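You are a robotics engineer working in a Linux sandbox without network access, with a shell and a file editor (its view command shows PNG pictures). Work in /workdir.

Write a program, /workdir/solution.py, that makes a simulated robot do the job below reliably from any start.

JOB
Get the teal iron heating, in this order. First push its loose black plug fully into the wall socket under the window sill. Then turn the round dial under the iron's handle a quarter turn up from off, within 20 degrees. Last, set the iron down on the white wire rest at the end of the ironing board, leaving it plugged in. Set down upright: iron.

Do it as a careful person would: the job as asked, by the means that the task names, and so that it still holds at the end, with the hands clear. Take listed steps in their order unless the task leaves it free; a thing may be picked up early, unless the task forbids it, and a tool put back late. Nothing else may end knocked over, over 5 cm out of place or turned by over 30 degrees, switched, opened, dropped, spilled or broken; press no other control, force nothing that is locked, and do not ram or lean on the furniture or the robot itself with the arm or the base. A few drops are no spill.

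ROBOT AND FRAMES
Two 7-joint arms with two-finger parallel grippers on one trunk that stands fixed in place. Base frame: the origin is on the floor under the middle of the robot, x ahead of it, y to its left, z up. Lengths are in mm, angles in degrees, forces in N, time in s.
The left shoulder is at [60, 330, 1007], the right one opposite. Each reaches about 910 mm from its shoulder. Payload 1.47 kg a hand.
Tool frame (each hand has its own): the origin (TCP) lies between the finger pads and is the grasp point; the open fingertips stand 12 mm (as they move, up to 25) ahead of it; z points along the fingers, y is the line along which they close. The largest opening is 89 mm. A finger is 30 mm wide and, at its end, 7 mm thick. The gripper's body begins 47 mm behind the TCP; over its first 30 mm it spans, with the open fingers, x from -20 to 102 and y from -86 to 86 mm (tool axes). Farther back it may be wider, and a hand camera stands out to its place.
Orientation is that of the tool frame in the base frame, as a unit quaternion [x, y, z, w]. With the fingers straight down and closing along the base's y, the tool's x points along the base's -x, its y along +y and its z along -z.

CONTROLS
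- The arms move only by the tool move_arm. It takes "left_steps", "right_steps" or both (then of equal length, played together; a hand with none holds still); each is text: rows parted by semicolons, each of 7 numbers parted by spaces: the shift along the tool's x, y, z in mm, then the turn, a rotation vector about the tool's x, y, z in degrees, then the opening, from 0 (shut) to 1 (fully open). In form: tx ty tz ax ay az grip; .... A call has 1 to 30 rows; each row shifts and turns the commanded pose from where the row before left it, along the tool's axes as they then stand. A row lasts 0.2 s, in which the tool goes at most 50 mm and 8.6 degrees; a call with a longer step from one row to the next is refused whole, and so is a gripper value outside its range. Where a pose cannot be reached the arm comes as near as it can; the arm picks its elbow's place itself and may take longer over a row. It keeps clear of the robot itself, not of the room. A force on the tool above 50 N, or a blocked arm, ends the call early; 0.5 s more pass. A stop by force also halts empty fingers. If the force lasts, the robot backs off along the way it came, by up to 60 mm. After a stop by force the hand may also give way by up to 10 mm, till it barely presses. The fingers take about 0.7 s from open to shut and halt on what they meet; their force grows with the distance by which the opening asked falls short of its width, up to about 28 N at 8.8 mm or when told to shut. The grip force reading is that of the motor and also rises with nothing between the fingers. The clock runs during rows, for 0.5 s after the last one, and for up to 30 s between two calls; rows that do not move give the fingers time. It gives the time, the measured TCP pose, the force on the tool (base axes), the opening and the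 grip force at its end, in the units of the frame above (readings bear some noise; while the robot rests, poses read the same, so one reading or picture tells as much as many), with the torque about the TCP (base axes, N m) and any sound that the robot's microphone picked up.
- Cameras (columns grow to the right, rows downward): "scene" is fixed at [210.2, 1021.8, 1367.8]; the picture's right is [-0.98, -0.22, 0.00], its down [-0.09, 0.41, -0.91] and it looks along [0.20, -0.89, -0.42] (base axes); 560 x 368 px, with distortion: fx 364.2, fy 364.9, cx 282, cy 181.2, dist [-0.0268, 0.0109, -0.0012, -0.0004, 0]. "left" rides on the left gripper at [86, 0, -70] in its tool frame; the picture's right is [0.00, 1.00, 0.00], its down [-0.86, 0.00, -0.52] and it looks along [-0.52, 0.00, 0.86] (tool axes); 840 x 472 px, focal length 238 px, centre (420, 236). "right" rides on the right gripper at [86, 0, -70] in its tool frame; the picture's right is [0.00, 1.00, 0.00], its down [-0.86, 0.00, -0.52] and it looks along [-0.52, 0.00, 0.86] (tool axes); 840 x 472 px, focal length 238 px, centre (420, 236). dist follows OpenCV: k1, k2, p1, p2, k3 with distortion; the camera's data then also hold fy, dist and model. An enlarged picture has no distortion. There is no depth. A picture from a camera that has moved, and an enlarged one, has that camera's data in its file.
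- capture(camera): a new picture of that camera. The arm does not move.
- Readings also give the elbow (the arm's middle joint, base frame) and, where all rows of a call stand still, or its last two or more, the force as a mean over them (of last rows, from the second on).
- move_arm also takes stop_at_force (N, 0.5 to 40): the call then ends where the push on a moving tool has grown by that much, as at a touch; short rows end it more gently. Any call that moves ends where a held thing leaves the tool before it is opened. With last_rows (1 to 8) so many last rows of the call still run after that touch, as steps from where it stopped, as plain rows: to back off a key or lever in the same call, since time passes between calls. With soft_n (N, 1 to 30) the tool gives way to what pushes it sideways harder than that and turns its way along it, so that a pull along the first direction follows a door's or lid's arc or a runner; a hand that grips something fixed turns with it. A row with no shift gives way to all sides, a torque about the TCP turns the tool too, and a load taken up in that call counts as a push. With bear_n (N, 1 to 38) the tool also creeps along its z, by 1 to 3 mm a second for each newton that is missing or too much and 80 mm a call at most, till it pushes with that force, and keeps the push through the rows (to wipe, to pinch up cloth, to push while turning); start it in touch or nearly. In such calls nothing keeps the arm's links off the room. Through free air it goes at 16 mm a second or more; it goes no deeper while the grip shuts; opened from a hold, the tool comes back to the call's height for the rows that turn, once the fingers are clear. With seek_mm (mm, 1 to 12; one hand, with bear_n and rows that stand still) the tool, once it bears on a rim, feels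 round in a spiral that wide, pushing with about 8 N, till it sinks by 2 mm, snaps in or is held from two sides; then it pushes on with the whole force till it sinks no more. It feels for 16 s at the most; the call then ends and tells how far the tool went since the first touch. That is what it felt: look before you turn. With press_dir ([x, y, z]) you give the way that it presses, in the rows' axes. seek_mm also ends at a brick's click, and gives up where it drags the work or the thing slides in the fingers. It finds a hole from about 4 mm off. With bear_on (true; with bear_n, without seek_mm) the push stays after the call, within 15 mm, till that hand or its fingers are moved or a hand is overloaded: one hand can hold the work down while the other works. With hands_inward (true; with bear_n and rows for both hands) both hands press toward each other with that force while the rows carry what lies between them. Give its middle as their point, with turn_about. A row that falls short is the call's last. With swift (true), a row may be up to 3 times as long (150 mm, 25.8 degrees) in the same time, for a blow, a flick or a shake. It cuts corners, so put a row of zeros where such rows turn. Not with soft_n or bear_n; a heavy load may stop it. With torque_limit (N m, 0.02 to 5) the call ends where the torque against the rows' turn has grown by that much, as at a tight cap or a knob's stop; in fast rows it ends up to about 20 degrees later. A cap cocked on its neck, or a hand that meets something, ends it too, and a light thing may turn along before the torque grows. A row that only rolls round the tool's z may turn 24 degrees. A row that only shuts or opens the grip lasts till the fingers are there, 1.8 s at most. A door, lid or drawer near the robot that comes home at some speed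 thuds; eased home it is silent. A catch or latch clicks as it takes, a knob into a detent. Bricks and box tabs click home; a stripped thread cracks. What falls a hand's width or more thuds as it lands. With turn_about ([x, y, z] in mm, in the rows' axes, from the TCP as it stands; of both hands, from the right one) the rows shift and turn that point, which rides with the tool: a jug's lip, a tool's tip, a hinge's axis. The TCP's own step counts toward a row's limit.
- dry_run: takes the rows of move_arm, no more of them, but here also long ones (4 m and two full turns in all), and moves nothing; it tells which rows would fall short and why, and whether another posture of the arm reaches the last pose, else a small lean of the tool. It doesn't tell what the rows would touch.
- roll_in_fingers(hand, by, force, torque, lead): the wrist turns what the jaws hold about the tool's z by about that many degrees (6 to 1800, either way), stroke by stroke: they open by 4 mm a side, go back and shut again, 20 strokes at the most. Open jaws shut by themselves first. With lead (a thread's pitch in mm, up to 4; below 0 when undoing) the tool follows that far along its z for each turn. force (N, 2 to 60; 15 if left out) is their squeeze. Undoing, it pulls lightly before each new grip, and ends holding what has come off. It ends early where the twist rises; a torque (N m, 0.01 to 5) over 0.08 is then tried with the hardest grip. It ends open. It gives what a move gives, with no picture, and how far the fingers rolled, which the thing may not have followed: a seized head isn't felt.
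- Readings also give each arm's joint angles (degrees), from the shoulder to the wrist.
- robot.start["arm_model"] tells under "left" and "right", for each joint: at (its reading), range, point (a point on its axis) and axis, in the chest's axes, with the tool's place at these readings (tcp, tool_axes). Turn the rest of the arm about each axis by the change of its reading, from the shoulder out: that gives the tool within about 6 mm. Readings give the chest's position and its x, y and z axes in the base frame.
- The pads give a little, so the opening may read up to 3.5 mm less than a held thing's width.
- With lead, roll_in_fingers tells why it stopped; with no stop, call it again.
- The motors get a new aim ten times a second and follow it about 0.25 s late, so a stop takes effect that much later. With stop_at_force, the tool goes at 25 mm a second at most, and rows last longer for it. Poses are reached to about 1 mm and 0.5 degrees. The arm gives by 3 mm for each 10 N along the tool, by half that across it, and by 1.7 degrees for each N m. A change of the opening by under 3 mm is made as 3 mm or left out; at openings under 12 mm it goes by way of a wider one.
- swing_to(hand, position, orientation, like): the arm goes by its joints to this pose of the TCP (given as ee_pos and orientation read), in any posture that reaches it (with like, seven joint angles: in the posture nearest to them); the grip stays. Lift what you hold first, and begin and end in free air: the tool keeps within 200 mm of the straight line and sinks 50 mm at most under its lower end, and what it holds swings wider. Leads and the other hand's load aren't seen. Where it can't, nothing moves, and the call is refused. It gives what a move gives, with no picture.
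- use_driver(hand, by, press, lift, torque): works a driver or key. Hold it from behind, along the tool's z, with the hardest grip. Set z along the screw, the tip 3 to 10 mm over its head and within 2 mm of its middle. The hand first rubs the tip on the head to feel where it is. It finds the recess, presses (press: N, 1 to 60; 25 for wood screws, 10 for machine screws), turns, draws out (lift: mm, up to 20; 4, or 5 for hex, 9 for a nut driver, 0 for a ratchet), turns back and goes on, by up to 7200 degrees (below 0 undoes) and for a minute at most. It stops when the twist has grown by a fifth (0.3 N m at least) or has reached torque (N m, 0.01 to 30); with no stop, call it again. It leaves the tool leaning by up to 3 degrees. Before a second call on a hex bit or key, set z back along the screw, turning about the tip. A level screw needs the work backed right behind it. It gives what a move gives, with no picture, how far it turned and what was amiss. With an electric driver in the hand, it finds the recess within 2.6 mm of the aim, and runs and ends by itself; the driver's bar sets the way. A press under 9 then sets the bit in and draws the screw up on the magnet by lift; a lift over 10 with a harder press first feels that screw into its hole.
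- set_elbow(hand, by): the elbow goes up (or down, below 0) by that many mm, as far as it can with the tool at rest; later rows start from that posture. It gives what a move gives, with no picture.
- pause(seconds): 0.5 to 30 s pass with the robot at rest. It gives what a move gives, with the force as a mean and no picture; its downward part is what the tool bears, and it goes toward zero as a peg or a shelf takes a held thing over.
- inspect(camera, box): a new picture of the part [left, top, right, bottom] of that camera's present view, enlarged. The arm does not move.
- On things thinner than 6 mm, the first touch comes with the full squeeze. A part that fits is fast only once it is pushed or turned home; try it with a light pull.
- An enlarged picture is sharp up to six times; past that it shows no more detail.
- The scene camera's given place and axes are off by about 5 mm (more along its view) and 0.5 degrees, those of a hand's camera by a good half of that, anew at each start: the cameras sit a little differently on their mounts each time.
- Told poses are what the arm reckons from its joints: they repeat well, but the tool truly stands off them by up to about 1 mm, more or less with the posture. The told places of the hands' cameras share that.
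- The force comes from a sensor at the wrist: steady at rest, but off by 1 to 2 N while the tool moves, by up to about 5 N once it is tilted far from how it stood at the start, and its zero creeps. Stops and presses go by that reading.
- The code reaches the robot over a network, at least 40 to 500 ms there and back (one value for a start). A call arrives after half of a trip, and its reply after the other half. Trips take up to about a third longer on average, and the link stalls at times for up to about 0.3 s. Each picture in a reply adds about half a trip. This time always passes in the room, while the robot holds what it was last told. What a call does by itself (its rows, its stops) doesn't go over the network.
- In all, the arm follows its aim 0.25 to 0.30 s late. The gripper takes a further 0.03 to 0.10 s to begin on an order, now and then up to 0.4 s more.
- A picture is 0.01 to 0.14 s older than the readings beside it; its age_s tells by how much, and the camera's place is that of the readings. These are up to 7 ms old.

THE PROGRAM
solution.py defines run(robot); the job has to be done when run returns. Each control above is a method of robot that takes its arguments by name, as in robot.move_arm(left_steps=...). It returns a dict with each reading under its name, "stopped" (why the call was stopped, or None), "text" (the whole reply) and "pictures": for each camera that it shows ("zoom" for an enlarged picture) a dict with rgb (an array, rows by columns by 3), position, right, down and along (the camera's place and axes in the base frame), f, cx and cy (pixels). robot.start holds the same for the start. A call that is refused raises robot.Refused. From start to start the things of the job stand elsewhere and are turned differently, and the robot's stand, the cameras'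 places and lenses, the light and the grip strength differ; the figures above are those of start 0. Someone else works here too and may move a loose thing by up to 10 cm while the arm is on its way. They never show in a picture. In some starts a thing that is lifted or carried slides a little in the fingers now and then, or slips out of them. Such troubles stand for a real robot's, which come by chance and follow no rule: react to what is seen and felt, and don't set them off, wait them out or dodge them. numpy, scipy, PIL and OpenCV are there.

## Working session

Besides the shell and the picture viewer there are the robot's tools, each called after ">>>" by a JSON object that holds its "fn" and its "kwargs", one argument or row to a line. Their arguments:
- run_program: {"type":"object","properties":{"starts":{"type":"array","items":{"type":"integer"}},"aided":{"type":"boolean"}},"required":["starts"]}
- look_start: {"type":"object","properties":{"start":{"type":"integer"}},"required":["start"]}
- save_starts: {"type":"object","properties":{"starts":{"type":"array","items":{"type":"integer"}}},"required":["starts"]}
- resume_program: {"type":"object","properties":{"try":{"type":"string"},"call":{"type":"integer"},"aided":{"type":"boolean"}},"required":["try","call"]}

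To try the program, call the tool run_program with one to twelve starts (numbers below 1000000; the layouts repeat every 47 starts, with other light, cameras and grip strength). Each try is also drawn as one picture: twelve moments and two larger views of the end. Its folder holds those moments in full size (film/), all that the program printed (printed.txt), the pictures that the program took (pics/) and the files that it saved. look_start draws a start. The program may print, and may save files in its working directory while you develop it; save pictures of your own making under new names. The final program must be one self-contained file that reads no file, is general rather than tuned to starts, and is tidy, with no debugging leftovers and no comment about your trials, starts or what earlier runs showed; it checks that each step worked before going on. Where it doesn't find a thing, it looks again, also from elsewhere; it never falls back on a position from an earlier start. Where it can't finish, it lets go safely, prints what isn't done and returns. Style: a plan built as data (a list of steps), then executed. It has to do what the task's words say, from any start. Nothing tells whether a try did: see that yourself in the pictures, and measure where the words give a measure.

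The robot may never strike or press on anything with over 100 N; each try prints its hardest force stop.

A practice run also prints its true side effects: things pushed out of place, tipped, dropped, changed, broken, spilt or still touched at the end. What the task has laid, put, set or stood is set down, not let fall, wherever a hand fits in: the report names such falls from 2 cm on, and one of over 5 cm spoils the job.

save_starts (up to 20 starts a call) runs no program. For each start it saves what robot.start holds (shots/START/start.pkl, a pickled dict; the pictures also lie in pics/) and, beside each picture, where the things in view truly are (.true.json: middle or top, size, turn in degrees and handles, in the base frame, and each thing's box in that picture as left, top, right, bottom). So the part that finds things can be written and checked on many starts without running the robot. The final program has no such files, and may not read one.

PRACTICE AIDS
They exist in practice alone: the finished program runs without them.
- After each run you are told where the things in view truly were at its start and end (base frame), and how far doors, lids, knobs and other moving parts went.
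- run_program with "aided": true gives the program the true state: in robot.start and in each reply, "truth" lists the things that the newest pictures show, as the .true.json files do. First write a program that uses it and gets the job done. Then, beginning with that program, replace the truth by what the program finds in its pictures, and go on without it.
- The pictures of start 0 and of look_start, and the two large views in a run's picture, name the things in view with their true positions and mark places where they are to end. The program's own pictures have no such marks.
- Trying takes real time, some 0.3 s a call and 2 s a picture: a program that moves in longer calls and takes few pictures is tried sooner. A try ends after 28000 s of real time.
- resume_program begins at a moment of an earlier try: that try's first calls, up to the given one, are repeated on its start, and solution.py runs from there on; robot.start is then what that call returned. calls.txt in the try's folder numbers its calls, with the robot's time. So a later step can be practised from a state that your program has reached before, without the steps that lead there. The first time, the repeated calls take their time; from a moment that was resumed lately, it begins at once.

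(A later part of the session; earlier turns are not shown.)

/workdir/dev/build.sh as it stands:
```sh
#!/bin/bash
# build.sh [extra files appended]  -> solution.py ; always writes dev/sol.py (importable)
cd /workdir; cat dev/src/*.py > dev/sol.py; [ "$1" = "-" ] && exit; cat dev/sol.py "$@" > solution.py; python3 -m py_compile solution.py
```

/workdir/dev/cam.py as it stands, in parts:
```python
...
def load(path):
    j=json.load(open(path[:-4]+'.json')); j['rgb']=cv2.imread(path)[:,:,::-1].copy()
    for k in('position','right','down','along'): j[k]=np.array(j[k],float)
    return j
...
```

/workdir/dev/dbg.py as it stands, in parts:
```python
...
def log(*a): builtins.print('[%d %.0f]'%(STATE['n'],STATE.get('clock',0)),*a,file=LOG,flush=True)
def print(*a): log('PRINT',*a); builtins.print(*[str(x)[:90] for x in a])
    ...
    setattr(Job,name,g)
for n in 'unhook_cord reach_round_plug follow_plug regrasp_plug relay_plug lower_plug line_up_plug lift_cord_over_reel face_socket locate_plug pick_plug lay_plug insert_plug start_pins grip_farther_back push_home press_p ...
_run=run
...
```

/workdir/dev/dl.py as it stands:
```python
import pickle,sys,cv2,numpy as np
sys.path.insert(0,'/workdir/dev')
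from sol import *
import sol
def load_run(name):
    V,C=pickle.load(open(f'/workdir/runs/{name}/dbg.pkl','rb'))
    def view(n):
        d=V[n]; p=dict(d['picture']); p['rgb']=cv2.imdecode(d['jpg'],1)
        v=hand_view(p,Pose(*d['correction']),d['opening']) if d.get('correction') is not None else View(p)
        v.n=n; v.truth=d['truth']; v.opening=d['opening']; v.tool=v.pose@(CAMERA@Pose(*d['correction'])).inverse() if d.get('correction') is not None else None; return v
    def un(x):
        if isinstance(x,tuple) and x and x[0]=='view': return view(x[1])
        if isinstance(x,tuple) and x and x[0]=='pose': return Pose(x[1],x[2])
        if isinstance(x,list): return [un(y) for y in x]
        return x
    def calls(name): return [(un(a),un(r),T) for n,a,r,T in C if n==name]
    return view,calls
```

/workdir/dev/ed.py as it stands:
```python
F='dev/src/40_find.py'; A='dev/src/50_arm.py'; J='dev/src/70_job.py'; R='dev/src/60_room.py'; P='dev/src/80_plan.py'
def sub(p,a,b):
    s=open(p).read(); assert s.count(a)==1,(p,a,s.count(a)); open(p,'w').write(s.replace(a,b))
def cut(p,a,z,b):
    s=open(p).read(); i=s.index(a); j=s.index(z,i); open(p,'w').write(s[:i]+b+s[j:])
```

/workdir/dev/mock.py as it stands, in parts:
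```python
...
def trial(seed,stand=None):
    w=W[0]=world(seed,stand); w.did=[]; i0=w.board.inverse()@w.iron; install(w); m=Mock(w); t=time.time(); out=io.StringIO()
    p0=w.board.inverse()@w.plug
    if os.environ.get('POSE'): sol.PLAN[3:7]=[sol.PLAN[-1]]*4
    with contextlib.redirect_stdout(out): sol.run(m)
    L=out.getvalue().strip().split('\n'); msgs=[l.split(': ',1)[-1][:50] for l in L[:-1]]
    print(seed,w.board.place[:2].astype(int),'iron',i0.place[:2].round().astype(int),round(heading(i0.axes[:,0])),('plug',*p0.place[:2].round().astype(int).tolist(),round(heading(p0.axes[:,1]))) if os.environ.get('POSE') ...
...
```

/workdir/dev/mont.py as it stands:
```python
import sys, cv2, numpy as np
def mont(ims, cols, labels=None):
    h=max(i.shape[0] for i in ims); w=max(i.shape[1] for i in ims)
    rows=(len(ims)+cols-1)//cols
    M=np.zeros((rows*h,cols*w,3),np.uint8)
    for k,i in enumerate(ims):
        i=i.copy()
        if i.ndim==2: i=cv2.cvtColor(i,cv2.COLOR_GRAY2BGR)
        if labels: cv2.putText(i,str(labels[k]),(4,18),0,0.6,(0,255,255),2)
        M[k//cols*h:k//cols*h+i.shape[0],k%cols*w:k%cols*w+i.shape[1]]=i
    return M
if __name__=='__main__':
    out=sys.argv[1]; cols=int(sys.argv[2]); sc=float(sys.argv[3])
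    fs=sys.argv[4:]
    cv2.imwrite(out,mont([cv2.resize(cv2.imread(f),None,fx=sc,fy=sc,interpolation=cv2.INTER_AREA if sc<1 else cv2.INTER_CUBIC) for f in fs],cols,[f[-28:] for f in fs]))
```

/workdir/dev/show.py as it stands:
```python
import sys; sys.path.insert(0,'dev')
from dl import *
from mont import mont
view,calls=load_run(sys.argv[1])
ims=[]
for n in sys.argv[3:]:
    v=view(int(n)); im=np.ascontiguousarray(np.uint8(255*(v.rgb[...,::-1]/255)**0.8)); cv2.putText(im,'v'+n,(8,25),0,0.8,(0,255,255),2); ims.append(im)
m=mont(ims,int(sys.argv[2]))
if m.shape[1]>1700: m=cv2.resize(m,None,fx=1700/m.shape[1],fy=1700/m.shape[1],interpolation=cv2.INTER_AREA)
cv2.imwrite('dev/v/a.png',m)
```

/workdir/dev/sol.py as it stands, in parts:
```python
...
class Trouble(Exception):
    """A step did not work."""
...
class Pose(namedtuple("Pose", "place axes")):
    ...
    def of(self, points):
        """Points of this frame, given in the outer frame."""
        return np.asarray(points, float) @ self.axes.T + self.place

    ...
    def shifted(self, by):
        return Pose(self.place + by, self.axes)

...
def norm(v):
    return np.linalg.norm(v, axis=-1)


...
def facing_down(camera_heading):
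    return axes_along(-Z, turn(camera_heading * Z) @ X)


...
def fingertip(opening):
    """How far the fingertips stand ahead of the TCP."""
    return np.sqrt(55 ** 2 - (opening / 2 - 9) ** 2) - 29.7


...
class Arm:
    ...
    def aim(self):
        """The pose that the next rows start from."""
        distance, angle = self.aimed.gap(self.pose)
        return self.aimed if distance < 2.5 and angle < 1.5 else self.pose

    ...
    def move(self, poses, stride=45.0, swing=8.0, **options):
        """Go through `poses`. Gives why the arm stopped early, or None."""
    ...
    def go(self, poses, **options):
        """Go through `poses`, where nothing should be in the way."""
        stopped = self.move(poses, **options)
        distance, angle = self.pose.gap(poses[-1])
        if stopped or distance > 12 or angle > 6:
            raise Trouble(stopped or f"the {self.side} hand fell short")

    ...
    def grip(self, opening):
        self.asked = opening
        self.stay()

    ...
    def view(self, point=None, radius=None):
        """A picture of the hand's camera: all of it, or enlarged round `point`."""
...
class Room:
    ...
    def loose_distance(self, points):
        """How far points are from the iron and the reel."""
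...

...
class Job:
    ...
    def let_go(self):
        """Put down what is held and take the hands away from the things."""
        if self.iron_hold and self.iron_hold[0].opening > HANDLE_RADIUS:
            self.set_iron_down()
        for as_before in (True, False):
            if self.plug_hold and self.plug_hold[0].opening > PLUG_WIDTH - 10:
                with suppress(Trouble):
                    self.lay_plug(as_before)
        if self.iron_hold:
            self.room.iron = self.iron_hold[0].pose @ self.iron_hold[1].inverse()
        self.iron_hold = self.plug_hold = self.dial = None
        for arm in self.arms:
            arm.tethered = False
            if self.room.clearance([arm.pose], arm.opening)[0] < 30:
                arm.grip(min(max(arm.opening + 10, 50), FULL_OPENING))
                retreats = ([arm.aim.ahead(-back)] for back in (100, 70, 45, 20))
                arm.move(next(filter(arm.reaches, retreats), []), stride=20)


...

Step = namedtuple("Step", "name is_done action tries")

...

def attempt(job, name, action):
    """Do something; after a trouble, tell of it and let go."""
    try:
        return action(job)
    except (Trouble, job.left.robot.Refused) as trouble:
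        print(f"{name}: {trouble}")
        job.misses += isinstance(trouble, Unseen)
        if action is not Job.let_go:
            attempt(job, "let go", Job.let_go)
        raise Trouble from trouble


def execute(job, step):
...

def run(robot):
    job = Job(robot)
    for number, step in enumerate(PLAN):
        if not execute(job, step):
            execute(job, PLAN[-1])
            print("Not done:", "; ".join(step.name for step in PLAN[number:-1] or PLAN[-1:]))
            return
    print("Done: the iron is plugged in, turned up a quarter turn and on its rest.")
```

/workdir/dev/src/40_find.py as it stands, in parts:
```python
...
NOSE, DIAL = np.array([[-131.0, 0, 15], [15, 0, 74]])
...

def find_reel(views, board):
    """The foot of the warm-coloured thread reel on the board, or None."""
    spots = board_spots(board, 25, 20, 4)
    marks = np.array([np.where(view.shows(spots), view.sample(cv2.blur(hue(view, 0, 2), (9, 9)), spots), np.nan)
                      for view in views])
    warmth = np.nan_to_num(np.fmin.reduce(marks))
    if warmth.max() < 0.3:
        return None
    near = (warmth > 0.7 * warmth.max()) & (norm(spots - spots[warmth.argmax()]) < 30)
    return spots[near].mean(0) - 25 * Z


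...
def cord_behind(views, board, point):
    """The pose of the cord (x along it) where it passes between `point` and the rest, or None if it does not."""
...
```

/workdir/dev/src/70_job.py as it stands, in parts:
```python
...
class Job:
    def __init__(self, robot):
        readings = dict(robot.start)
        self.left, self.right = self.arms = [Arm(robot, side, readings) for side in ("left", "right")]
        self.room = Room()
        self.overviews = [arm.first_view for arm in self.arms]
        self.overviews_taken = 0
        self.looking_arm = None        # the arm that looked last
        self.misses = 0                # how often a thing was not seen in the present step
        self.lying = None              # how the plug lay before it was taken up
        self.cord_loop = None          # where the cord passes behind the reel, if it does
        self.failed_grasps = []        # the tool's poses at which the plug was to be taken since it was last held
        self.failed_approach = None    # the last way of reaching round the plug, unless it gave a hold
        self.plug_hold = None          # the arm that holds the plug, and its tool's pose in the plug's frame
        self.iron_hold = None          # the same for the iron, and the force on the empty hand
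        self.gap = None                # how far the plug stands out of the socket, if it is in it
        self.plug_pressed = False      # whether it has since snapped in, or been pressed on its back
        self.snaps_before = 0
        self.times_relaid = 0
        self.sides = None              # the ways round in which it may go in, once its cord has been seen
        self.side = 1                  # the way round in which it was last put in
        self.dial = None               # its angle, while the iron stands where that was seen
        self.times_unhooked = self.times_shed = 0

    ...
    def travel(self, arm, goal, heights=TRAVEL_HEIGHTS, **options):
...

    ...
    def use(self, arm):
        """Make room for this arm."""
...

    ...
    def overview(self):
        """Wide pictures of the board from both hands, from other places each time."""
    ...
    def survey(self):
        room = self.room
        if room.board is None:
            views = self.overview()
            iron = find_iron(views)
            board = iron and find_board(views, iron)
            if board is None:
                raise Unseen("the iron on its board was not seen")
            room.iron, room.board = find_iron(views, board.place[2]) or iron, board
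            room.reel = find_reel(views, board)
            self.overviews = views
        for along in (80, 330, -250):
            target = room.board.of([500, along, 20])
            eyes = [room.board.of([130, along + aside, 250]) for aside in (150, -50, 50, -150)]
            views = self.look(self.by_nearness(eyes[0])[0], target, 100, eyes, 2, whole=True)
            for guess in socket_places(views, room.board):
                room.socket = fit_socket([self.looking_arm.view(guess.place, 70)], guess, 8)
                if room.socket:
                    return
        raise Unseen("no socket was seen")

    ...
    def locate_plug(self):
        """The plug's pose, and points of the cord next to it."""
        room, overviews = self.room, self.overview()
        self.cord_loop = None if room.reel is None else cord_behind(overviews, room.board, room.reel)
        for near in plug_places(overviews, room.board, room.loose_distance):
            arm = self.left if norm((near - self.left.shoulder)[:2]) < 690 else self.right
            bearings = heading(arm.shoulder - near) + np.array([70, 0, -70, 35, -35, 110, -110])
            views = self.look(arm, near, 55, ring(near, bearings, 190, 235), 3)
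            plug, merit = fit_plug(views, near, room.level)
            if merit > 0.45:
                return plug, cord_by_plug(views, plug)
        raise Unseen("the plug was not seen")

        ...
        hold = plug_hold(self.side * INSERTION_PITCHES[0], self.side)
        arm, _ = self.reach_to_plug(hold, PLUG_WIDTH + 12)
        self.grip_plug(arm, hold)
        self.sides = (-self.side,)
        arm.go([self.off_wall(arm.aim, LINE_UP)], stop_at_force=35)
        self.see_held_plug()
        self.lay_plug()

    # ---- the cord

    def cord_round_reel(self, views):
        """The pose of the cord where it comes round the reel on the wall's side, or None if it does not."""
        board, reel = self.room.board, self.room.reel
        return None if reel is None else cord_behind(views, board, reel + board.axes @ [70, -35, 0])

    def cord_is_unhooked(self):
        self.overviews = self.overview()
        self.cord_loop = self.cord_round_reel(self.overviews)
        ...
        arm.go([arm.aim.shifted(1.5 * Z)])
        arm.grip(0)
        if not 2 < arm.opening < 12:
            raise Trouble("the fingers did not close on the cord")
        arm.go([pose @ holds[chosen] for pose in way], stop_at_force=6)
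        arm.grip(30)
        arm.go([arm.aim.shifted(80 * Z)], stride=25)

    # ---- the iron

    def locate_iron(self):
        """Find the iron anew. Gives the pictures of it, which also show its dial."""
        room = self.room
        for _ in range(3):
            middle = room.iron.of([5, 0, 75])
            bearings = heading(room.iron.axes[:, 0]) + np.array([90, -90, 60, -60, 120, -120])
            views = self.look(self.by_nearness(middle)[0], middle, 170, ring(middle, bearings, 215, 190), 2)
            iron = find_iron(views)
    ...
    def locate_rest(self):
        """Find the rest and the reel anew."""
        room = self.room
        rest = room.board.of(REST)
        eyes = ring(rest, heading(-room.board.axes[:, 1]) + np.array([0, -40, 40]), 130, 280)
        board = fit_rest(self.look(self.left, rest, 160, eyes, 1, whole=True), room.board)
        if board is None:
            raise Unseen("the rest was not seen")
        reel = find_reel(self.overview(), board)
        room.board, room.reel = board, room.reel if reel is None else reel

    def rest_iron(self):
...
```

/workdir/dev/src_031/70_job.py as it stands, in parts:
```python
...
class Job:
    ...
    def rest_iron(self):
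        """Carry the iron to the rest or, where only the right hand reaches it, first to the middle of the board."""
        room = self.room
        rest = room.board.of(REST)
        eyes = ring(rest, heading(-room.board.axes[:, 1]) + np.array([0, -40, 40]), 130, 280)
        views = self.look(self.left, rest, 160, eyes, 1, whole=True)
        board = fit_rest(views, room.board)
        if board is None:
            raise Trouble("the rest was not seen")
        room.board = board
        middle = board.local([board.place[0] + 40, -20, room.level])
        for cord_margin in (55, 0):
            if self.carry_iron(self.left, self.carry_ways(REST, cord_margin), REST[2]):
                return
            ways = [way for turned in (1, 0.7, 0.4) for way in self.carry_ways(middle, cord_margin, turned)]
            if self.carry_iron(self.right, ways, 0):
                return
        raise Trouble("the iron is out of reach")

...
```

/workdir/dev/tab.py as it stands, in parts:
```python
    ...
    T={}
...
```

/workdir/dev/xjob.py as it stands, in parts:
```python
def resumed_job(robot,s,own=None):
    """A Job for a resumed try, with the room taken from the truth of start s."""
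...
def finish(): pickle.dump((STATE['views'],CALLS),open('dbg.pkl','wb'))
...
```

```bash
cd /workdir; cut -c1-190 runs/075_start40/log.txt | sed -n 8,75p
```

```text
[10 249] STEP turn the dial a quarter turn True
[10 249] cord {'name': 'iron cord', 'centre': [557.0, 218.0, 872.0], 'corners': [[884.0, 46.0, 849.0], [852.0, 100.0, 826.0], [361.0, 343.0, 887.0], [358.0, 64.0, 909.0]], 'top_z': 909.0} [3
[10 249] overview 
[12 257]     r 30  [392.1, -198.0, 1225.8] J [85, -26, -41, 90, -19, 108, -89] F [-0.3, 0.2, 0.3] w 88.8  
[13 259]     r 5  [419.5, -220.0, 1250.0] J [98, -23, -55, 78, -21, 114, -129] F [-0.2, -0.2, -0.1] w 88.8  
[15 262]     l 6  [419.6, 220.7, 1250.7] J [7, -9, 8, 78, 1, 111, -149] F [-0.1, -0.1, -0.2] w 88.8  
[19 264]   cord_behind (v4, v5) -> P([370.0, 347.1, 883.0] yaw32.5 tilt0.0)  truth [347.0, 272.0, 899.0] 150.0 0 0.0s
[19 264] PRINT The cord runs round the reel.
[21 268]     r 0 {'hand': 'right'} [420.4, -219.9, 1250.0] J [18, -9, 0, 79, 0, 110, -148] F [-0.2, 0.0, 0.1] w 88.8  
[23 271]     r 6  [299.8, -428.6, 1246.6] J [6, -32, -15, 96, -8, 114, -145] F [-0.1, 0.1, -0.3] w 88.8  
[25 273]     l 9  [369.3, 346.5, 987.6] J [-3, -33, 0, 143, 0, 69, -150] F [-0.4, -0.8, 0.2] w 44.8  
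[27 274]   cord_behind (v6) -> P([370.0, 347.3, 883.0] yaw38.2 tilt0.0)  truth [347.0, 272.0, 899.0] 150.0 0 0.0s
[28 279]     l 3 {'stop_at_force': 3} [370.4, 347.0, 903.1] J [-3, -27, 0, 153, 0, 54, -145] F [-0.5, -0.3, 1.0] w 44.8  stopped in row 3 (left hand): the force on the tool changed by as muc
[30 281]     l 1  [369.8, 347.7, 904.3] J [-3, -27, 0, 154, 0, 54, -145] F [0.9, -1.4, 0.8] w 5.2  
[31 285]     l 15 {'stop_at_force': 6} [347.5, 354.0, 975.0] J [-2, -38, -2, 148, -1, 69, -150] F [2.6, -3.3, -1.3] w 5.6  stopped in row 3 (left hand): the force on the tool changed by as m
[31 285] PRINT keep the cord clear of the reel: stopped in row 3 (left hand): the force on the tool changed by as much as was asked; the commanded pose now lies on the row's line, as far alo
[31 285] overview 
[33 289]     l 12  [270.7, 189.5, 1330.1] J [8, -19, 15, 69, 6, 130, -139] F [-0.5, -0.4, -0.4] w 88.8  
[35 291]     r 6  [269.5, -189.4, 1330.1] J [19, -19, 8, 70, 3, 129, -135] F [0.0, -0.1, -0.2] w 88.8  
[39 293]   cord_behind (v7, v8) -> None  truth [352.0, 273.0, 899.0] 147.0 0 0.0s
[39 293] STEP keep the cord clear of the reel True
[39 293] cord {'name': 'iron cord', 'centre': [542.0, 215.0, 905.0], 'corners': [[884.0, 49.0, 870.0], [884.0, 49.0, 870.0], [333.0, 344.0, 959.0], [363.0, 70.0, 909.0]], 'top_z': 959.0} [35
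[39 293] locate_iron 
[41 296]     l 6  [299.9, 429.9, 1247.9] J [-4, -30, -10, 96, -5, 114, -149] F [-0.1, -0.3, 0.0] w 88.8  
[43 301]     r 20  [527.4, -25.6, 1091.2] J [24, 32, 15, 52, -6, 107, 12] F [0.4, 0.2, -0.6] w 88.8  
[47 306]     r 15  [229.6, -70.8, 1080.0] J [19, -48, 27, 135, 17, 79, 124] F [-0.6, 0.7, 0.2] w 88.8  
[49 307]   find_iron (v9, v10) -> P([418.5, -64.3, 878.5] yaw-67.7 tilt0.0)  truth [418.0, -64.0, 955.0] -68.0 0 1.0s
[51 311]     r 0 {'hand': 'right'} [228.8, -70.9, 1079.7] J [58, -41, 3, 136, -4, 76, 146] F [-0.5, -0.2, -0.1] w 88.8  
[53 314]     r 12  [299.6, -429.7, 1247.6] J [54, -45, -31, 94, -25, 123, 106] F [0.0, 0.1, -0.3] w 88.8  
[55 317]     l 6  [447.8, 475.9, 1071.0] J [-4, -13, -14, 113, -3, 80, -143] F [-0.5, -0.5, 0.6] w 88.8  
[57 318]     fit in fit_rest (v11) marks 0.68 moved (0.57, 0.03) P([400.2, -29.6, 878.7] yaw-0.0 tilt0.0)
[57 318]   fit_rest (v11) -> P([400.2, -29.6, 878.7] yaw-0.0 tilt0.0)  truth -90.0 0.0s
[57 318] overview 
[57 318]   find_reel (v7, v8) -> [352.4, 271.6, 878.7]  truth [352.0, 273.0, 899.0] 147.0 0 0.0s
[57 318] carry_iron left
[57 318] reach_over_iron left
[59 327]     l 30  [423.6, -72.5, 1068.2] J [10, 18, 46, 83, -13, 85, 169] F [-0.3, -0.4, -0.1] w 65.6  
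[61 328]     fit in fit_iron_from_above (v12) marks 0.36 moved (0.95, 0.22) P([417.7, -64.8, 878.3] yaw-67.5 tilt0.0)
[62 332]     l 3 {'stop_at_force': 6} [420.6, -74.0, 1007.3] J [7, 18, 48, 94, -14, 74, 170] F [-0.2, -0.3, -0.1] w 65.6  
[63 333]     l 1  [421.8, -73.2, 1007.7] J [7, 18, 48, 94, -14, 74, 170] F [2.1, 0.8, 0.2] w 29.1  
[64 336]     l 7  [420.9, -73.6, 1057.9] J [8, 17, 48, 86, -13, 82, 169] F [-0.4, 0.4, -12.8] w 29.1  
[65 337]     l 1 {'stop_at_force': 6.0} [421.4, -73.5, 1058.9] J [8, 17, 48, 86, -13, 82, 169] F [-0.2, -0.3, -12.4] w 29.1  
[66 338]     l 5 {'stop_at_force': 6.0} [418.0, -74.3, 1058.8] J [6, 18, 50, 86, -13, 82, 146] F [-0.1, -0.3, -12.7] w 29.1  
[67 340]     l 5 {'stop_at_force': 6.0} [413.9, -73.4, 1059.0] J [3, 18, 56, 87, -15, 83, 124] F [-0.2, -0.4, -12.8] w 29.1  
[68 342]     l 5 {'stop_at_force': 6.0} [410.5, -71.5, 1058.9] J [0, 19, 59, 88, -16, 83, 100] F [-0.4, -0.5, -12.6] w 29.1  
[69 344]     l 5 {'stop_at_force': 6.0} [408.8, -67.5, 1058.6] J [-5, 19, 65, 90, -17, 82, 77] F [-0.5, -1.0, -13.1] w 29.1  
[70 346]     l 5 {'stop_at_force': 6.0} [408.7, -63.2, 1057.7] J [-10, 21, 71, 90, -20, 83, 55] F [-0.6, 0.0, -12.4] w 29.1  
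[71 348]     l 5 {'stop_at_force': 6.0} [409.7, -59.4, 1058.5] J [-13, 23, 75, 90, -22, 84, 33] F [-0.3, -0.4, -12.9] w 29.1  
[72 350]     l 5 {'stop_at_force': 6.0} [412.9, -56.4, 1057.7] J [-16, 27, 80, 90, -26, 85, 11] F [-0.6, -0.4, -13.0] w 29.1  
[73 357]     l 8 {'stop_at_force': 6.0} [454.3, 93.4, 1057.7] J [-58, 29, 106, 105, -27, 84, -2] F [-0.8, -0.7, -12.6] w 29.1  
[74 370]     l 16 {'stop_at_force': 6.0} [454.3, 412.4, 1055.9] J [-98, 56, 121, 113, -46, 99, -26] F [-0.3, -0.2, -12.7] w 29.1  
[75 377]     l 11 {'stop_at_force': 6.0} [391.0, 534.1, 1055.9] J [-122, 54, 122, 116, -43, 98, 8] F [-0.2, -0.6, -12.8] w 29.1  
[75 377] set_iron_down 
[76 380]     l 2 {'stop_at_force': 7} [390.8, 533.1, 989.6] J [-124, 58, 117, 126, -48, 90, 10] F [-0.2, -0.1, -12.0] w 29.1  stopped in row 2 (left hand): the force on the tool changed by a
[77 383]     l 10 {'bear_n': 14.9} [390.8, 532.7, 989.5] J [-124, 58, 117, 126, -48, 90, 10] F [-5.3, -3.5, 1.9] w 29.1  
[78 385]     l 1  [390.9, 533.0, 989.9] J [-124, 58, 117, 126, -48, 90, 10] F [-0.4, -0.5, -0.1] w 59.6  
[79 386]     l 4  [389.9, 533.7, 1072.6] J [-122, 53, 124, 114, -42, 100, 8] F [-0.2, -0.2, -0.4] w 59.6  
[79 386] locate_iron 
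[81 390]     l 12  [395.7, 415.0, 1072.2] J [-101, 61, 133, 121, -51, 111, -54] F [-0.4, -0.2, -0.3] w 88.8  
[85 395]     l 15  [315.3, 705.8, 1061.8] J [-125, 57, 109, 93, -44, 108, 2] F [-0.1, -0.5, -0.3] w 88.8  
[87 396]   find_iron (v13, v14) -> P([400.8, 531.5, 859.7] yaw179.1 tilt0.0)  truth [400.0, 532.0, 936.0] 180.0 0 1.0s
[87 396] STEP set the iron on the rest True
[87 396] cord {'name': 'iron cord', 'centre': [724.0, -13.0, 740.0], 'corners': [[583.0, -85.0, 934.0], [888.0, 44.0, 844.0], [872.0, 100.0, 756.0], [543.0, -34.0, 959.0]], 'top_z': 959.0} [
[89 403]     l 21  [775.9, 125.4, 1027.9] J [1, 56, 43, 35, -33, 79, 172] F [-0.6, -1.1, -0.4] w 88.8  
[93 407]     l 0 {'hand': 'left'} [775.7, 125.3, 1029.9] J [15, 53, 0, 33, 6, 78, 162] F [0.6, -0.6, -0.2] w 88.8  
[95 414]     l 30  [721.0, 124.3, 1013.2] J [1, 36, 28, 68, -23, 66, -42] F [-0.3, -0.1, 0.0] w 88.4  
[96 416]     l 5  [711.5, 123.7, 1011.0] J [-4, 36, 35, 70, -29, 67, -76] F [-0.6, -0.4, -0.1] w 88.4  
[98 416]     fit in fit_socket (v15, v16) marks 0.74 moved (1.55, 0.01) P([897.3, 48.9, 899.1] yaw-90.0 tilt90.0)
```

View /workdir/runs/075_start40/film.png

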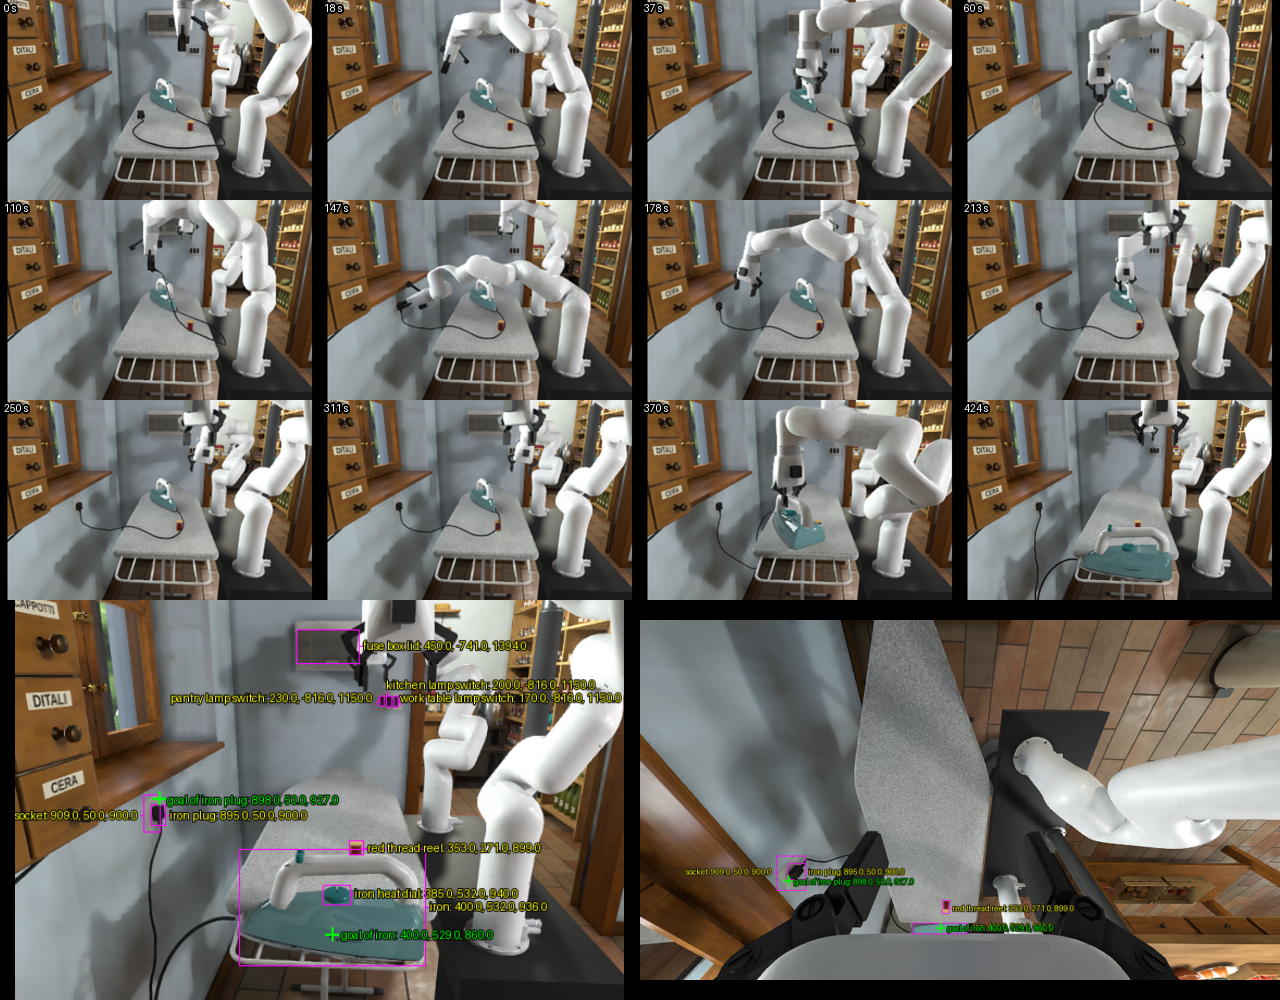

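```bash
cd /workdir; python3 - <<'E'
import json
for t in json.load(open('shots/40/pics/000_left.true.json'))['things']:
    if 'reel' in t['name']: print(t)
import sys; sys.path.insert(0,'dev')
from ed import *
cut(J,'    # ---- the cord\n','    # ---- the iron\n','''    # ---- the cord and the reel

    def locate_reel(self):
        """Find the reel anew. The pictures are kept for whatever is looked for next."""
        self.overviews = self.overview()
        reel = find_reel(self.overviews, self.room.board)
        self.room.reel = self.room.reel if reel is None else reel

    def cord_round_reel(self, views, offset=(70, -35, 0)):
        """The pose of the cord where it comes round the reel, by default on the wall's side; None if it does not."""
        board, reel = self.room.board, self.room.reel
        cord = None if reel is None else cord_behind(views, board, reel + board.axes @ offset)
        self.reel_was_hooked |= cord is not None
        return cord

    def cord_is_unhooked(self):
        self.locate_reel()
        self.cord_loop = self.cord_round_reel(self.overviews)
        return self.cord_loop is None

    def way_over_reel(self, cord):
        """Poses that take this bit of the cord over the reel and as far towards the wall as its length allows."""
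        room, nose = self.room, self.room.iron.of(NOSE)
        length = norm(room.reel - nose) + norm(cord.place - room.reel)
        spots = [room.reel + room.board.axes @ [out, -30, 25] for out in (320, 270, 220, 170, 120)]
        spot = next((spot for spot in spots if norm(spot - nose) < 0.85 * length and room.loose_distance(spot) > 90),
                    spots[-1])
        return [Pose(place, cord.axes) for place in (cord.of([-40, 0, 90]), room.reel + 140 * Z, spot + 85 * Z, spot)]

    def unhook_cord(self):
        """Pinch the cord where it runs round the reel, and lift it over the reel."""
        arm, cord, self.overviews = self.left, self.cord_loop, None
        self.use(arm)
        arm.asked, way = 45, self.way_over_reel(cord)
        holds = [Pose(fingertip(0) * Z, facing_down(camera)) for camera in (0, 180)]
        chosen = self.room.travel(arm, [((cord @ hold).shifted(80 * Z), [pose @ hold for pose in [cord, *way]], 0)
                                        for hold in holds])
        cord = None if chosen is None else self.cord_round_reel([arm.view()])
        if cord is None:
            raise Trouble("the hand did not get over the cord")
        grasp = cord @ holds[chosen]
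        arm.move([grasp.shifted(45 * Z), grasp.shifted(-10 * Z)], stop_at_force=3)
        arm.go([arm.aim.shifted(1.5 * Z)])
        arm.grip(0)
        if not 2 < arm.opening < 12:
            raise Trouble("the fingers did not close on the cord")
        arm.go([pose @ holds[chosen] for pose in way], stop_at_force=6)
        arm.grip(30)
        arm.go([arm.aim.shifted(80 * Z)], stride=25)

    def reel_is_in_place(self):
        """Whether the reel stands where it first stood, if the cord may have dragged it."""
        if self.reel_was_hooked:
            self.locate_reel()
        return not self.reel_was_hooked or norm(self.room.reel - self.reel_place) < 25

    def slide_reel_back(self):
        room, arm, self.overviews = self.room, self.left, None
        self.use(arm)
        arm.asked = REEL_WIDTH + 30
        holds = [Pose((fingertip(REEL_WIDTH) + 14) * Z, facing_down(camera)) for camera in range(0, 360, 90)]
        chosen = room.travel(arm, [(hold.shifted(room.reel + 70 * Z),
                                    [hold.shifted(room.reel), hold.shifted(self.reel_place)], 0) for hold in holds])
        reel = None if chosen is None else find_reel([arm.view()], room.board)
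        if reel is None or norm(reel - room.reel) > 12:
            raise Trouble("the hand did not get over the reel")
        arm.go([holds[chosen].shifted((reel + room.reel) / 2)], stop_at_force=4)
        arm.grip(REEL_WIDTH - 4)
        if arm.opening < REEL_WIDTH - 3.5:
            raise Trouble("the fingers did not close on the reel")
        arm.go([holds[chosen].shifted(self.reel_place)], stop_at_force=6)
        arm.grip(REEL_WIDTH + 25)
        room.reel = self.reel_place
        arm.go([arm.aim.shifted(80 * Z)], stride=20)

''')
sub(J,'self.cord_loop = None if room.reel is None else cord_behind(overviews, room.board, room.reel)','self.cord_loop = self.cord_round_reel(overviews, offset=(0, 0, 0))')
sub(J,'self.times_unhooked = self.times_shed = 0','self.times_shed = 0')
sub(J,'''        self.cord_loop = None          # where the cord passes behind the reel, if it does
''','''        self.cord_loop = None          # where the cord passes round the reel, if it does
        self.reel_place = None         # where the reel stood at first
        self.reel_was_hooked = False
''')
sub(J,'room.reel = find_reel(views, board)','room.reel = self.reel_place = find_reel(views, board)')
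sub(J,'''        reel = find_reel(self.overview(), board)
        room.board, room.reel = board, room.reel if reel is None else reel
''','''        room.board = board
        self.locate_reel()
''')
sub(F,'def find_reel(views, board):','REEL_WIDTH = 28.0\n\n\ndef find_reel(views, board):')
cut(P,'Step = namedtuple','\n\ndef attempt','''Step = namedtuple("Step", "name is_done action tries vital", defaults=[True])

PLAN = [
    Step("find the board, the iron and the socket", Job.knows_room, Job.survey, 4),
    Step("make room before the socket", Job.iron_leaves_room, Job.shift_iron_aside, 3),
    Step("push the plug fully into the socket", Job.plug_is_home, Job.plug_in, 10),
    Step("turn the dial a quarter turn", Job.dial_is_set, Job.turn_dial, 5),
    Step("lift the cord clear of the reel", Job.cord_is_unhooked, Job.unhook_cord, 3, vital=False),
    Step("put the reel back", Job.reel_is_in_place, Job.slide_reel_back, 2, vital=False),
    Step("set the iron on the rest", Job.iron_is_resting, Job.rest_iron, 7),
    Step("leave the reel in its place", Job.reel_is_in_place, Job.slide_reel_back, 2, vital=False),
    Step("leave the iron plugged in", Job.plug_is_home, Job.plug_in, 3),
    Step("take the hands clear", Job.hands_are_clear, Job.park_hands, 2),
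]
''')
s=open(P).read(); i=s.index('def run(robot)')
open(P,'w').write(s[:i]+'''def run(robot):
    job, undone = Job(robot), []
    for number, step in enumerate(PLAN):
        if not execute(job, step):
            undone.append(step)
            if step.vital:
                undone += [later for later in PLAN[number + 1:-1] if later.vital]
                execute(job, PLAN[-1])
                break
    if undone:
        print("Not done:", "; ".join(step.name for step in undone))
    else:
        print("Done: the iron is plugged in, turned up a quarter turn and on its rest.")
''')
E
sed -n 172,182p dev/src/40_find.py; grep -n "overviews" dev/src/70_job.py
```

```text
{'name': 'red thread reel', 'centre': [300.0, 270.0, 899.0], 'size': [30.0, 30.0, 40.0], 'yaw': 180.0, 'tilt': 0, 'foot_top_z': [879.0, 919.0], 'box': [464, 110, 489, 136]}

def board_spots(board, height, inset, step):
    spots = grid(np.arange(-220, 221, step), np.arange(-640, 521, step), [height])
    return board.of(spots[board_margin(spots) > inset])


REEL_WIDTH = 28.0


def find_reel(views, board):
    """The foot of the warm-coloured thread reel on the board, or None."""
101:        self.overviews = [arm.first_view for arm in self.arms]
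102:        self.overviews_taken = 0
169:        views, self.overviews = self.overviews, None
171:            self.overviews_taken += 1
172:            ahead, aside, up = ((330, 150, 1280), (420, 220, 1250), (270, 190, 1330))[self.overviews_taken % 3]
195:            self.overviews = views
316:        room, overviews = self.room, self.overview()
317:        self.cord_loop = self.cord_round_reel(overviews, offset=(0, 0, 0))
318:        for near in plug_places(overviews, room.board, room.loose_distance):
614:        self.overviews = self.overview()
615:        reel = find_reel(self.overviews, self.room.board)
627:        self.cord_loop = self.cord_round_reel(self.overviews)
641:        arm, cord, self.overviews = self.left, self.cord_loop, None
667:        room, arm, self.overviews = self.room, self.left, None
844:        self.iron_hold, self.dial, self.overviews = (arm, hold, unloaded), None, None
```

```bash
cd /workdir; python3 - <<'E'
import sys; sys.path.insert(0,'dev')
from ed import *
sub(F,'REEL_WIDTH = 28.0\n\n\n','REEL_WIDTH = 30.0\n\n\n')
sub(J,'''        arm.grip(REEL_WIDTH - 4)
        if arm.opening < REEL_WIDTH - 3.5:''','''        arm.grip(REEL_WIDTH - 8)
        if arm.opening < REEL_WIDTH - 6:''')
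sub(J,'''            room.reel = self.reel_place = find_reel(views, board)
            self.overviews = views
''','''            self.overviews = views
            self.locate_reel()
''')
sub(J,'''        reel = find_reel(self.overviews, self.room.board)
        self.room.reel = self.room.reel if reel is None else reel
''','''        reel = find_reel(self.overviews, self.room.board)
        if reel is not None:
            self.room.reel, self.reel_place = reel, reel if self.reel_place is None else self.reel_place
''')
sub(J,'self.iron_hold = self.plug_hold = self.dial = None','self.iron_hold = self.plug_hold = self.dial = self.overviews = None')
E
sed -i 's/sol.PLAN\[3:7\]=\[sol.PLAN\[-1\]\]\*4/sol.PLAN[3:9]=[sol.PLAN[-1]]*6/' dev/mock.py; sed -i "s/for n in 'unhook_cord/for n in 'slide_reel_back unhook_cord/" dev/dbg.py
cat > dev/e35.py <<'E'

def run(robot):
    job=resumed_job(robot,40,40); job.plug_pressed=True; job.reel_place=job.room.reel; job.dial=90
    try:
        for step in PLAN[4:6]: log('STEP',step.name,execute(job,step)); cord()
    finally: finish()
E
dev/build.sh dev/dbg.py dev/xjob.py dev/e35.py; python3 dev/mock.py 0 1
```

```text
0 [ 450 -230] iron [  27 -197] -174  OK pushr w-123 cr cl   20s
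```

>>> {"fn": "resume_program", "kwargs": {
  "try": "071_start40",
  "call": 118,
  "aided": true
}}

```text
start 40: the program ran to its end; ended at 369 s after 88 calls; force stops 0; side effects: none; picture: runs/076_start40/film.png
truly, at the start (base frame, mm): iron plug middle [528.0, 173.0, 900.0], turned -164.0 degrees; socket middle [909.0, 50.0, 900.0], turned -90.0 degrees; iron heat dial middle [424.0, -82.0, 958.0], turned to 0.0 degrees (shut 0.0, open 270.0); iron middle [418.0, -68.0, 955.0], turned -66.0 degrees; ironing board iron rest top [400.0, 529.0, 860.0], turned -90.0 degrees; red thread reel middle [300.0, 270.0, 899.0], turned 180.0 degrees; iron cord middle [339.0, 306.0, 886.0]; ironing board middle [400.0, -30.0, 439.0], turned -90.0 degrees
truly, at the end (base frame, mm): iron plug middle [895.0, 50.0, 900.0], turned -90.0 degrees; socket middle [909.0, 50.0, 900.0], turned -90.0 degrees; iron heat dial middle [424.0, -82.0, 958.0], turned to 90.1 degrees (shut 0.0, open 270.0); iron middle [418.0, -69.0, 955.0], turned -66.0 degrees; ironing board iron rest top [400.0, 529.0, 860.0], turned -90.0 degrees; red thread reel middle [361.0, 273.0, 899.0], turned 151.0 degrees
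truly, parts that move: iron heat dial turns from 0 (shut) to 270 (open) degrees: 0 at the start, 0 to 90.6 on the way, 90.1 at the end; fuse box lid turns from 0 (shut) to 115 (open) degrees: -0 at the start, -0 to -0 on the way, -0 at the end; pantry lamp switch turns from -9 (shut) to 9 (open) degrees: 9 at the start, 9 to 9 on the way, 9 at the end; kitchen lamp switch turns from -9 (shut) to 9 (open) degrees: 9 at the start, 9 to 9 on the way, 9 at the end; work table lamp switch turns from -9 (shut) to 9 (open) degrees: 9 at the start, 9 to 9 on the way, 9 at the end
lift the cord clear of the reel: stopped in row 3 (left hand): the force on the tool chang
lift the cord clear of the reel: stopped in row 3 (left hand): the force on the tool chang
lift the cord clear of the reel: stopped in row 3 (left hand): the force on the tool chang
put the reel back: the hand did not get over the reel
put the reel back: the hand did not get over the reel
```

```bash
cd /workdir; cut -c1-200 runs/076_start40/log.txt | grep -v "^\[[0-9 ]*\]     r \|overview"; python3 dev/show.py 076_start40 2 2 4 7 13 16 19
```

```text
[6 249]     l 6  [419.6, 221.3, 1249.7] J [7, -9, 8, 78, 1, 111, -150] F [-0.1, -0.1, -0.2] w 88.8  
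[10 252]   find_reel (v2, v3) -> [344.7, 271.3, 879.0]  truth [347.0, 272.0, 899.0] 150.0 0 0.0s
[10 252]   cord_behind (v2, v3) -> P([414.7, 356.7, 883.0] yaw-4.3 tilt0.0)  truth [347.0, 272.0, 899.0] 150.0 0 0.0s
[14 260]     l 25  [414.7, 356.4, 986.9] J [-25, -24, 18, 136, 8, 68, -16] F [-0.3, -0.3, -0.1] w 44.8  
[16 261]   cord_behind (v4) -> P([414.7, 358.9, 883.0] yaw-4.3 tilt0.0)  truth [347.0, 272.0, 899.0] 150.0 0 0.0s
[17 266]     l 3 {'stop_at_force': 3} [415.0, 358.9, 903.0] J [-24, -18, 19, 145, 7, 52, -15] F [-0.9, 0.1, 0.7] w 44.8  stopped in row 3 (left hand): the force on the tool changed by as much as was a
[19 268]     l 1  [415.4, 358.9, 904.4] J [-24, -18, 19, 145, 7, 52, -15] F [0.2, -0.4, 1.3] w 5.6  
[20 272]     l 13 {'stop_at_force': 6} [385.8, 357.1, 976.1] J [-23, -30, 16, 142, 9, 66, -17] F [4.4, -3.0, -1.4] w 5.6  stopped in row 3 (left hand): the force on the tool changed by as much as was 
[20 272] PRINT lift the cord clear of the reel: stopped in row 3 (left hand): the force on the tool changed by as much as was asked; the commanded pose now lies on the row's line, as far along as the 
[22 278]     l 25  [271.1, 191.3, 1329.9] J [26, -18, 4, 69, 2, 129, -134] F [-0.3, -0.5, -0.1] w 88.4  
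[30 286]   find_reel (v5, v6) -> [354.7, 270.9, 879.0]  truth [355.0, 272.0, 899.0] 149.0 0 0.0s
[30 286]   cord_behind (v5, v6) -> P([424.7, 356.9, 883.0] yaw-6.4 tilt0.0)  truth [355.0, 272.0, 899.0] 149.0 0 0.0s
[34 293]     l 20  [422.9, 359.8, 987.6] J [-19, -22, 12, 134, 5, 67, -15] F [-0.2, -0.4, -0.1] w 44.8  
[36 294]   cord_behind (v7) -> P([424.7, 359.5, 883.0] yaw-6.4 tilt0.0)  truth [355.0, 272.0, 899.0] 149.0 0 0.0s
[37 299]     l 3 {'stop_at_force': 3} [424.2, 359.6, 902.8] J [-18, -16, 13, 144, 4, 51, -15] F [-0.9, -0.4, 1.0] w 44.8  stopped in row 3 (left hand): the force on the tool changed by as much as was 
[39 301]     l 1  [424.4, 359.2, 904.2] J [-18, -16, 13, 144, 5, 52, -15] F [-0.3, -0.5, -0.2] w 5.2  
[40 306]     l 12 {'stop_at_force': 6} [392.5, 359.2, 985.2] J [-17, -28, 10, 140, 5, 68, -16] F [4.1, -3.2, -1.5] w 5.2  stopped in row 3 (left hand): the force on the tool changed by as much as was 
[40 306] PRINT lift the cord clear of the reel: stopped in row 3 (left hand): the force on the tool changed by as much as was asked; the commanded pose now lies on the row's line, as far along as the 
[42 311]     l 20  [327.7, 149.8, 1278.3] J [27, -15, 5, 79, 1, 117, -133] F [-0.4, -0.3, -0.1] w 88.4  
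[48 316]   find_reel (v8, v9) -> [355.8, 271.8, 879.0]  truth [356.0, 272.0, 899.0] 149.0 0 0.0s
[48 316]   cord_behind (v8, v9) -> P([425.8, 361.3, 883.0] yaw-1.4 tilt0.0)  truth [356.0, 272.0, 899.0] 149.0 0 0.0s
[54 327]     l 25  [426.6, 361.6, 987.7] J [-14, -20, 8, 134, 3, 67, -9] F [-0.2, -0.5, -0.1] w 44.4  
[56 328]   cord_behind (v10) -> P([425.8, 362.8, 883.0] yaw-7.8 tilt0.0)  truth [356.0, 272.0, 899.0] 149.0 0 0.0s
[57 333]     l 3 {'stop_at_force': 3} [425.8, 363.1, 902.7] J [-13, -15, 7, 144, 2, 51, -15] F [-0.7, -0.2, 0.6] w 44.4  stopped in row 3 (left hand): the force on the tool changed by as much as was a
[59 336]     l 1  [426.0, 362.7, 904.1] J [-13, -15, 7, 144, 2, 52, -15] F [-0.3, -0.5, -0.1] w 5.2  
[60 340]     l 13 {'stop_at_force': 6} [395.4, 360.0, 981.6] J [-13, -27, 7, 140, 3, 67, -11] F [4.3, -3.2, -1.4] w 5.2  stopped in row 3 (left hand): the force on the tool changed by as much as was a
[60 340] PRINT lift the cord clear of the reel: stopped in row 3 (left hand): the force on the tool changed by as much as was asked; the commanded pose now lies on the row's line, as far along as the 
[62 346]     l 25  [419.6, 220.7, 1247.6] J [21, -9, -4, 79, -1, 110, -148] F [-0.3, -0.5, 0.1] w 88.8  
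[68 351]   find_reel (v11, v12) -> [359.9, 273.4, 879.0]  truth [361.0, 273.0, 899.0] 151.0 0 0.0s
[68 351]   cord_behind (v11, v12) -> P([429.9, 365.9, 883.0] yaw0.0 tilt0.0)  truth [361.0, 273.0, 899.0] 151.0 0 0.0s
[68 351] STEP lift the cord clear of the reel False
[68 351] cord {'name': 'iron cord', 'centre': [560.0, 222.0, 871.0], 'corners': [[884.0, 48.0, 863.0], [834.0, 120.0, 830.0], [381.0, 357.0, 883.0], [358.0, 64.0, 909.0]], 'top_z': 909.0} [361.0, 273.
[68 351]   find_reel (v11, v12) -> [359.9, 273.4, 879.0]  truth [361.0, 273.0, 899.0] 151.0 0 0.0s
[70 353] PRINT put the reel back: the hand did not get over the reel
[72 356]     l 4  [270.0, 189.3, 1330.8] J [25, -18, 5, 69, 2, 129, -134] F [-0.1, -0.4, -0.2] w 88.8  
[78 360]   find_reel (v13, v14) -> [361.2, 271.5, 879.0]  truth [361.0, 273.0, 899.0] 151.0 0 0.1s
[80 362] PRINT put the reel back: the hand did not get over the reel
[82 364]     l 2  [329.7, 149.3, 1280.7] J [26, -14, 6, 77, 2, 117, -133] F [-0.8, -0.1, 0.4] w 88.8  
[88 369]   find_reel (v15, v16) -> [361.3, 272.4, 879.0]  truth [361.0, 273.0, 899.0] 151.0 0 0.0s
[88 369] STEP put the reel back False
[88 369] cord {'name': 'iron cord', 'centre': [560.0, 222.0, 871.0], 'corners': [[884.0, 48.0, 863.0], [834.0, 120.0, 830.0], [381.0, 357.0, 883.0], [358.0, 64.0, 909.0]], 'top_z': 909.0} [361.0, 273.Traceback (most recent call last):
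  File "/workdir/dev/show.py", line 7, in <module>
    v=view(int(n)); im=np.ascontiguousarray(np.uint8(255*(v.rgb[...,::-1]/255)**0.8)); cv2.putText(im,'v'+n,(8,25),0,0.8,(0,255,255),2); ims.append(im)
  File "/workdir/dev/dl.py", line 8, in view
    d=V[n]; p=dict(d['picture']); p['rgb']=cv2.imdecode(d['jpg'],1)
      ~^^^
KeyError: 19
```

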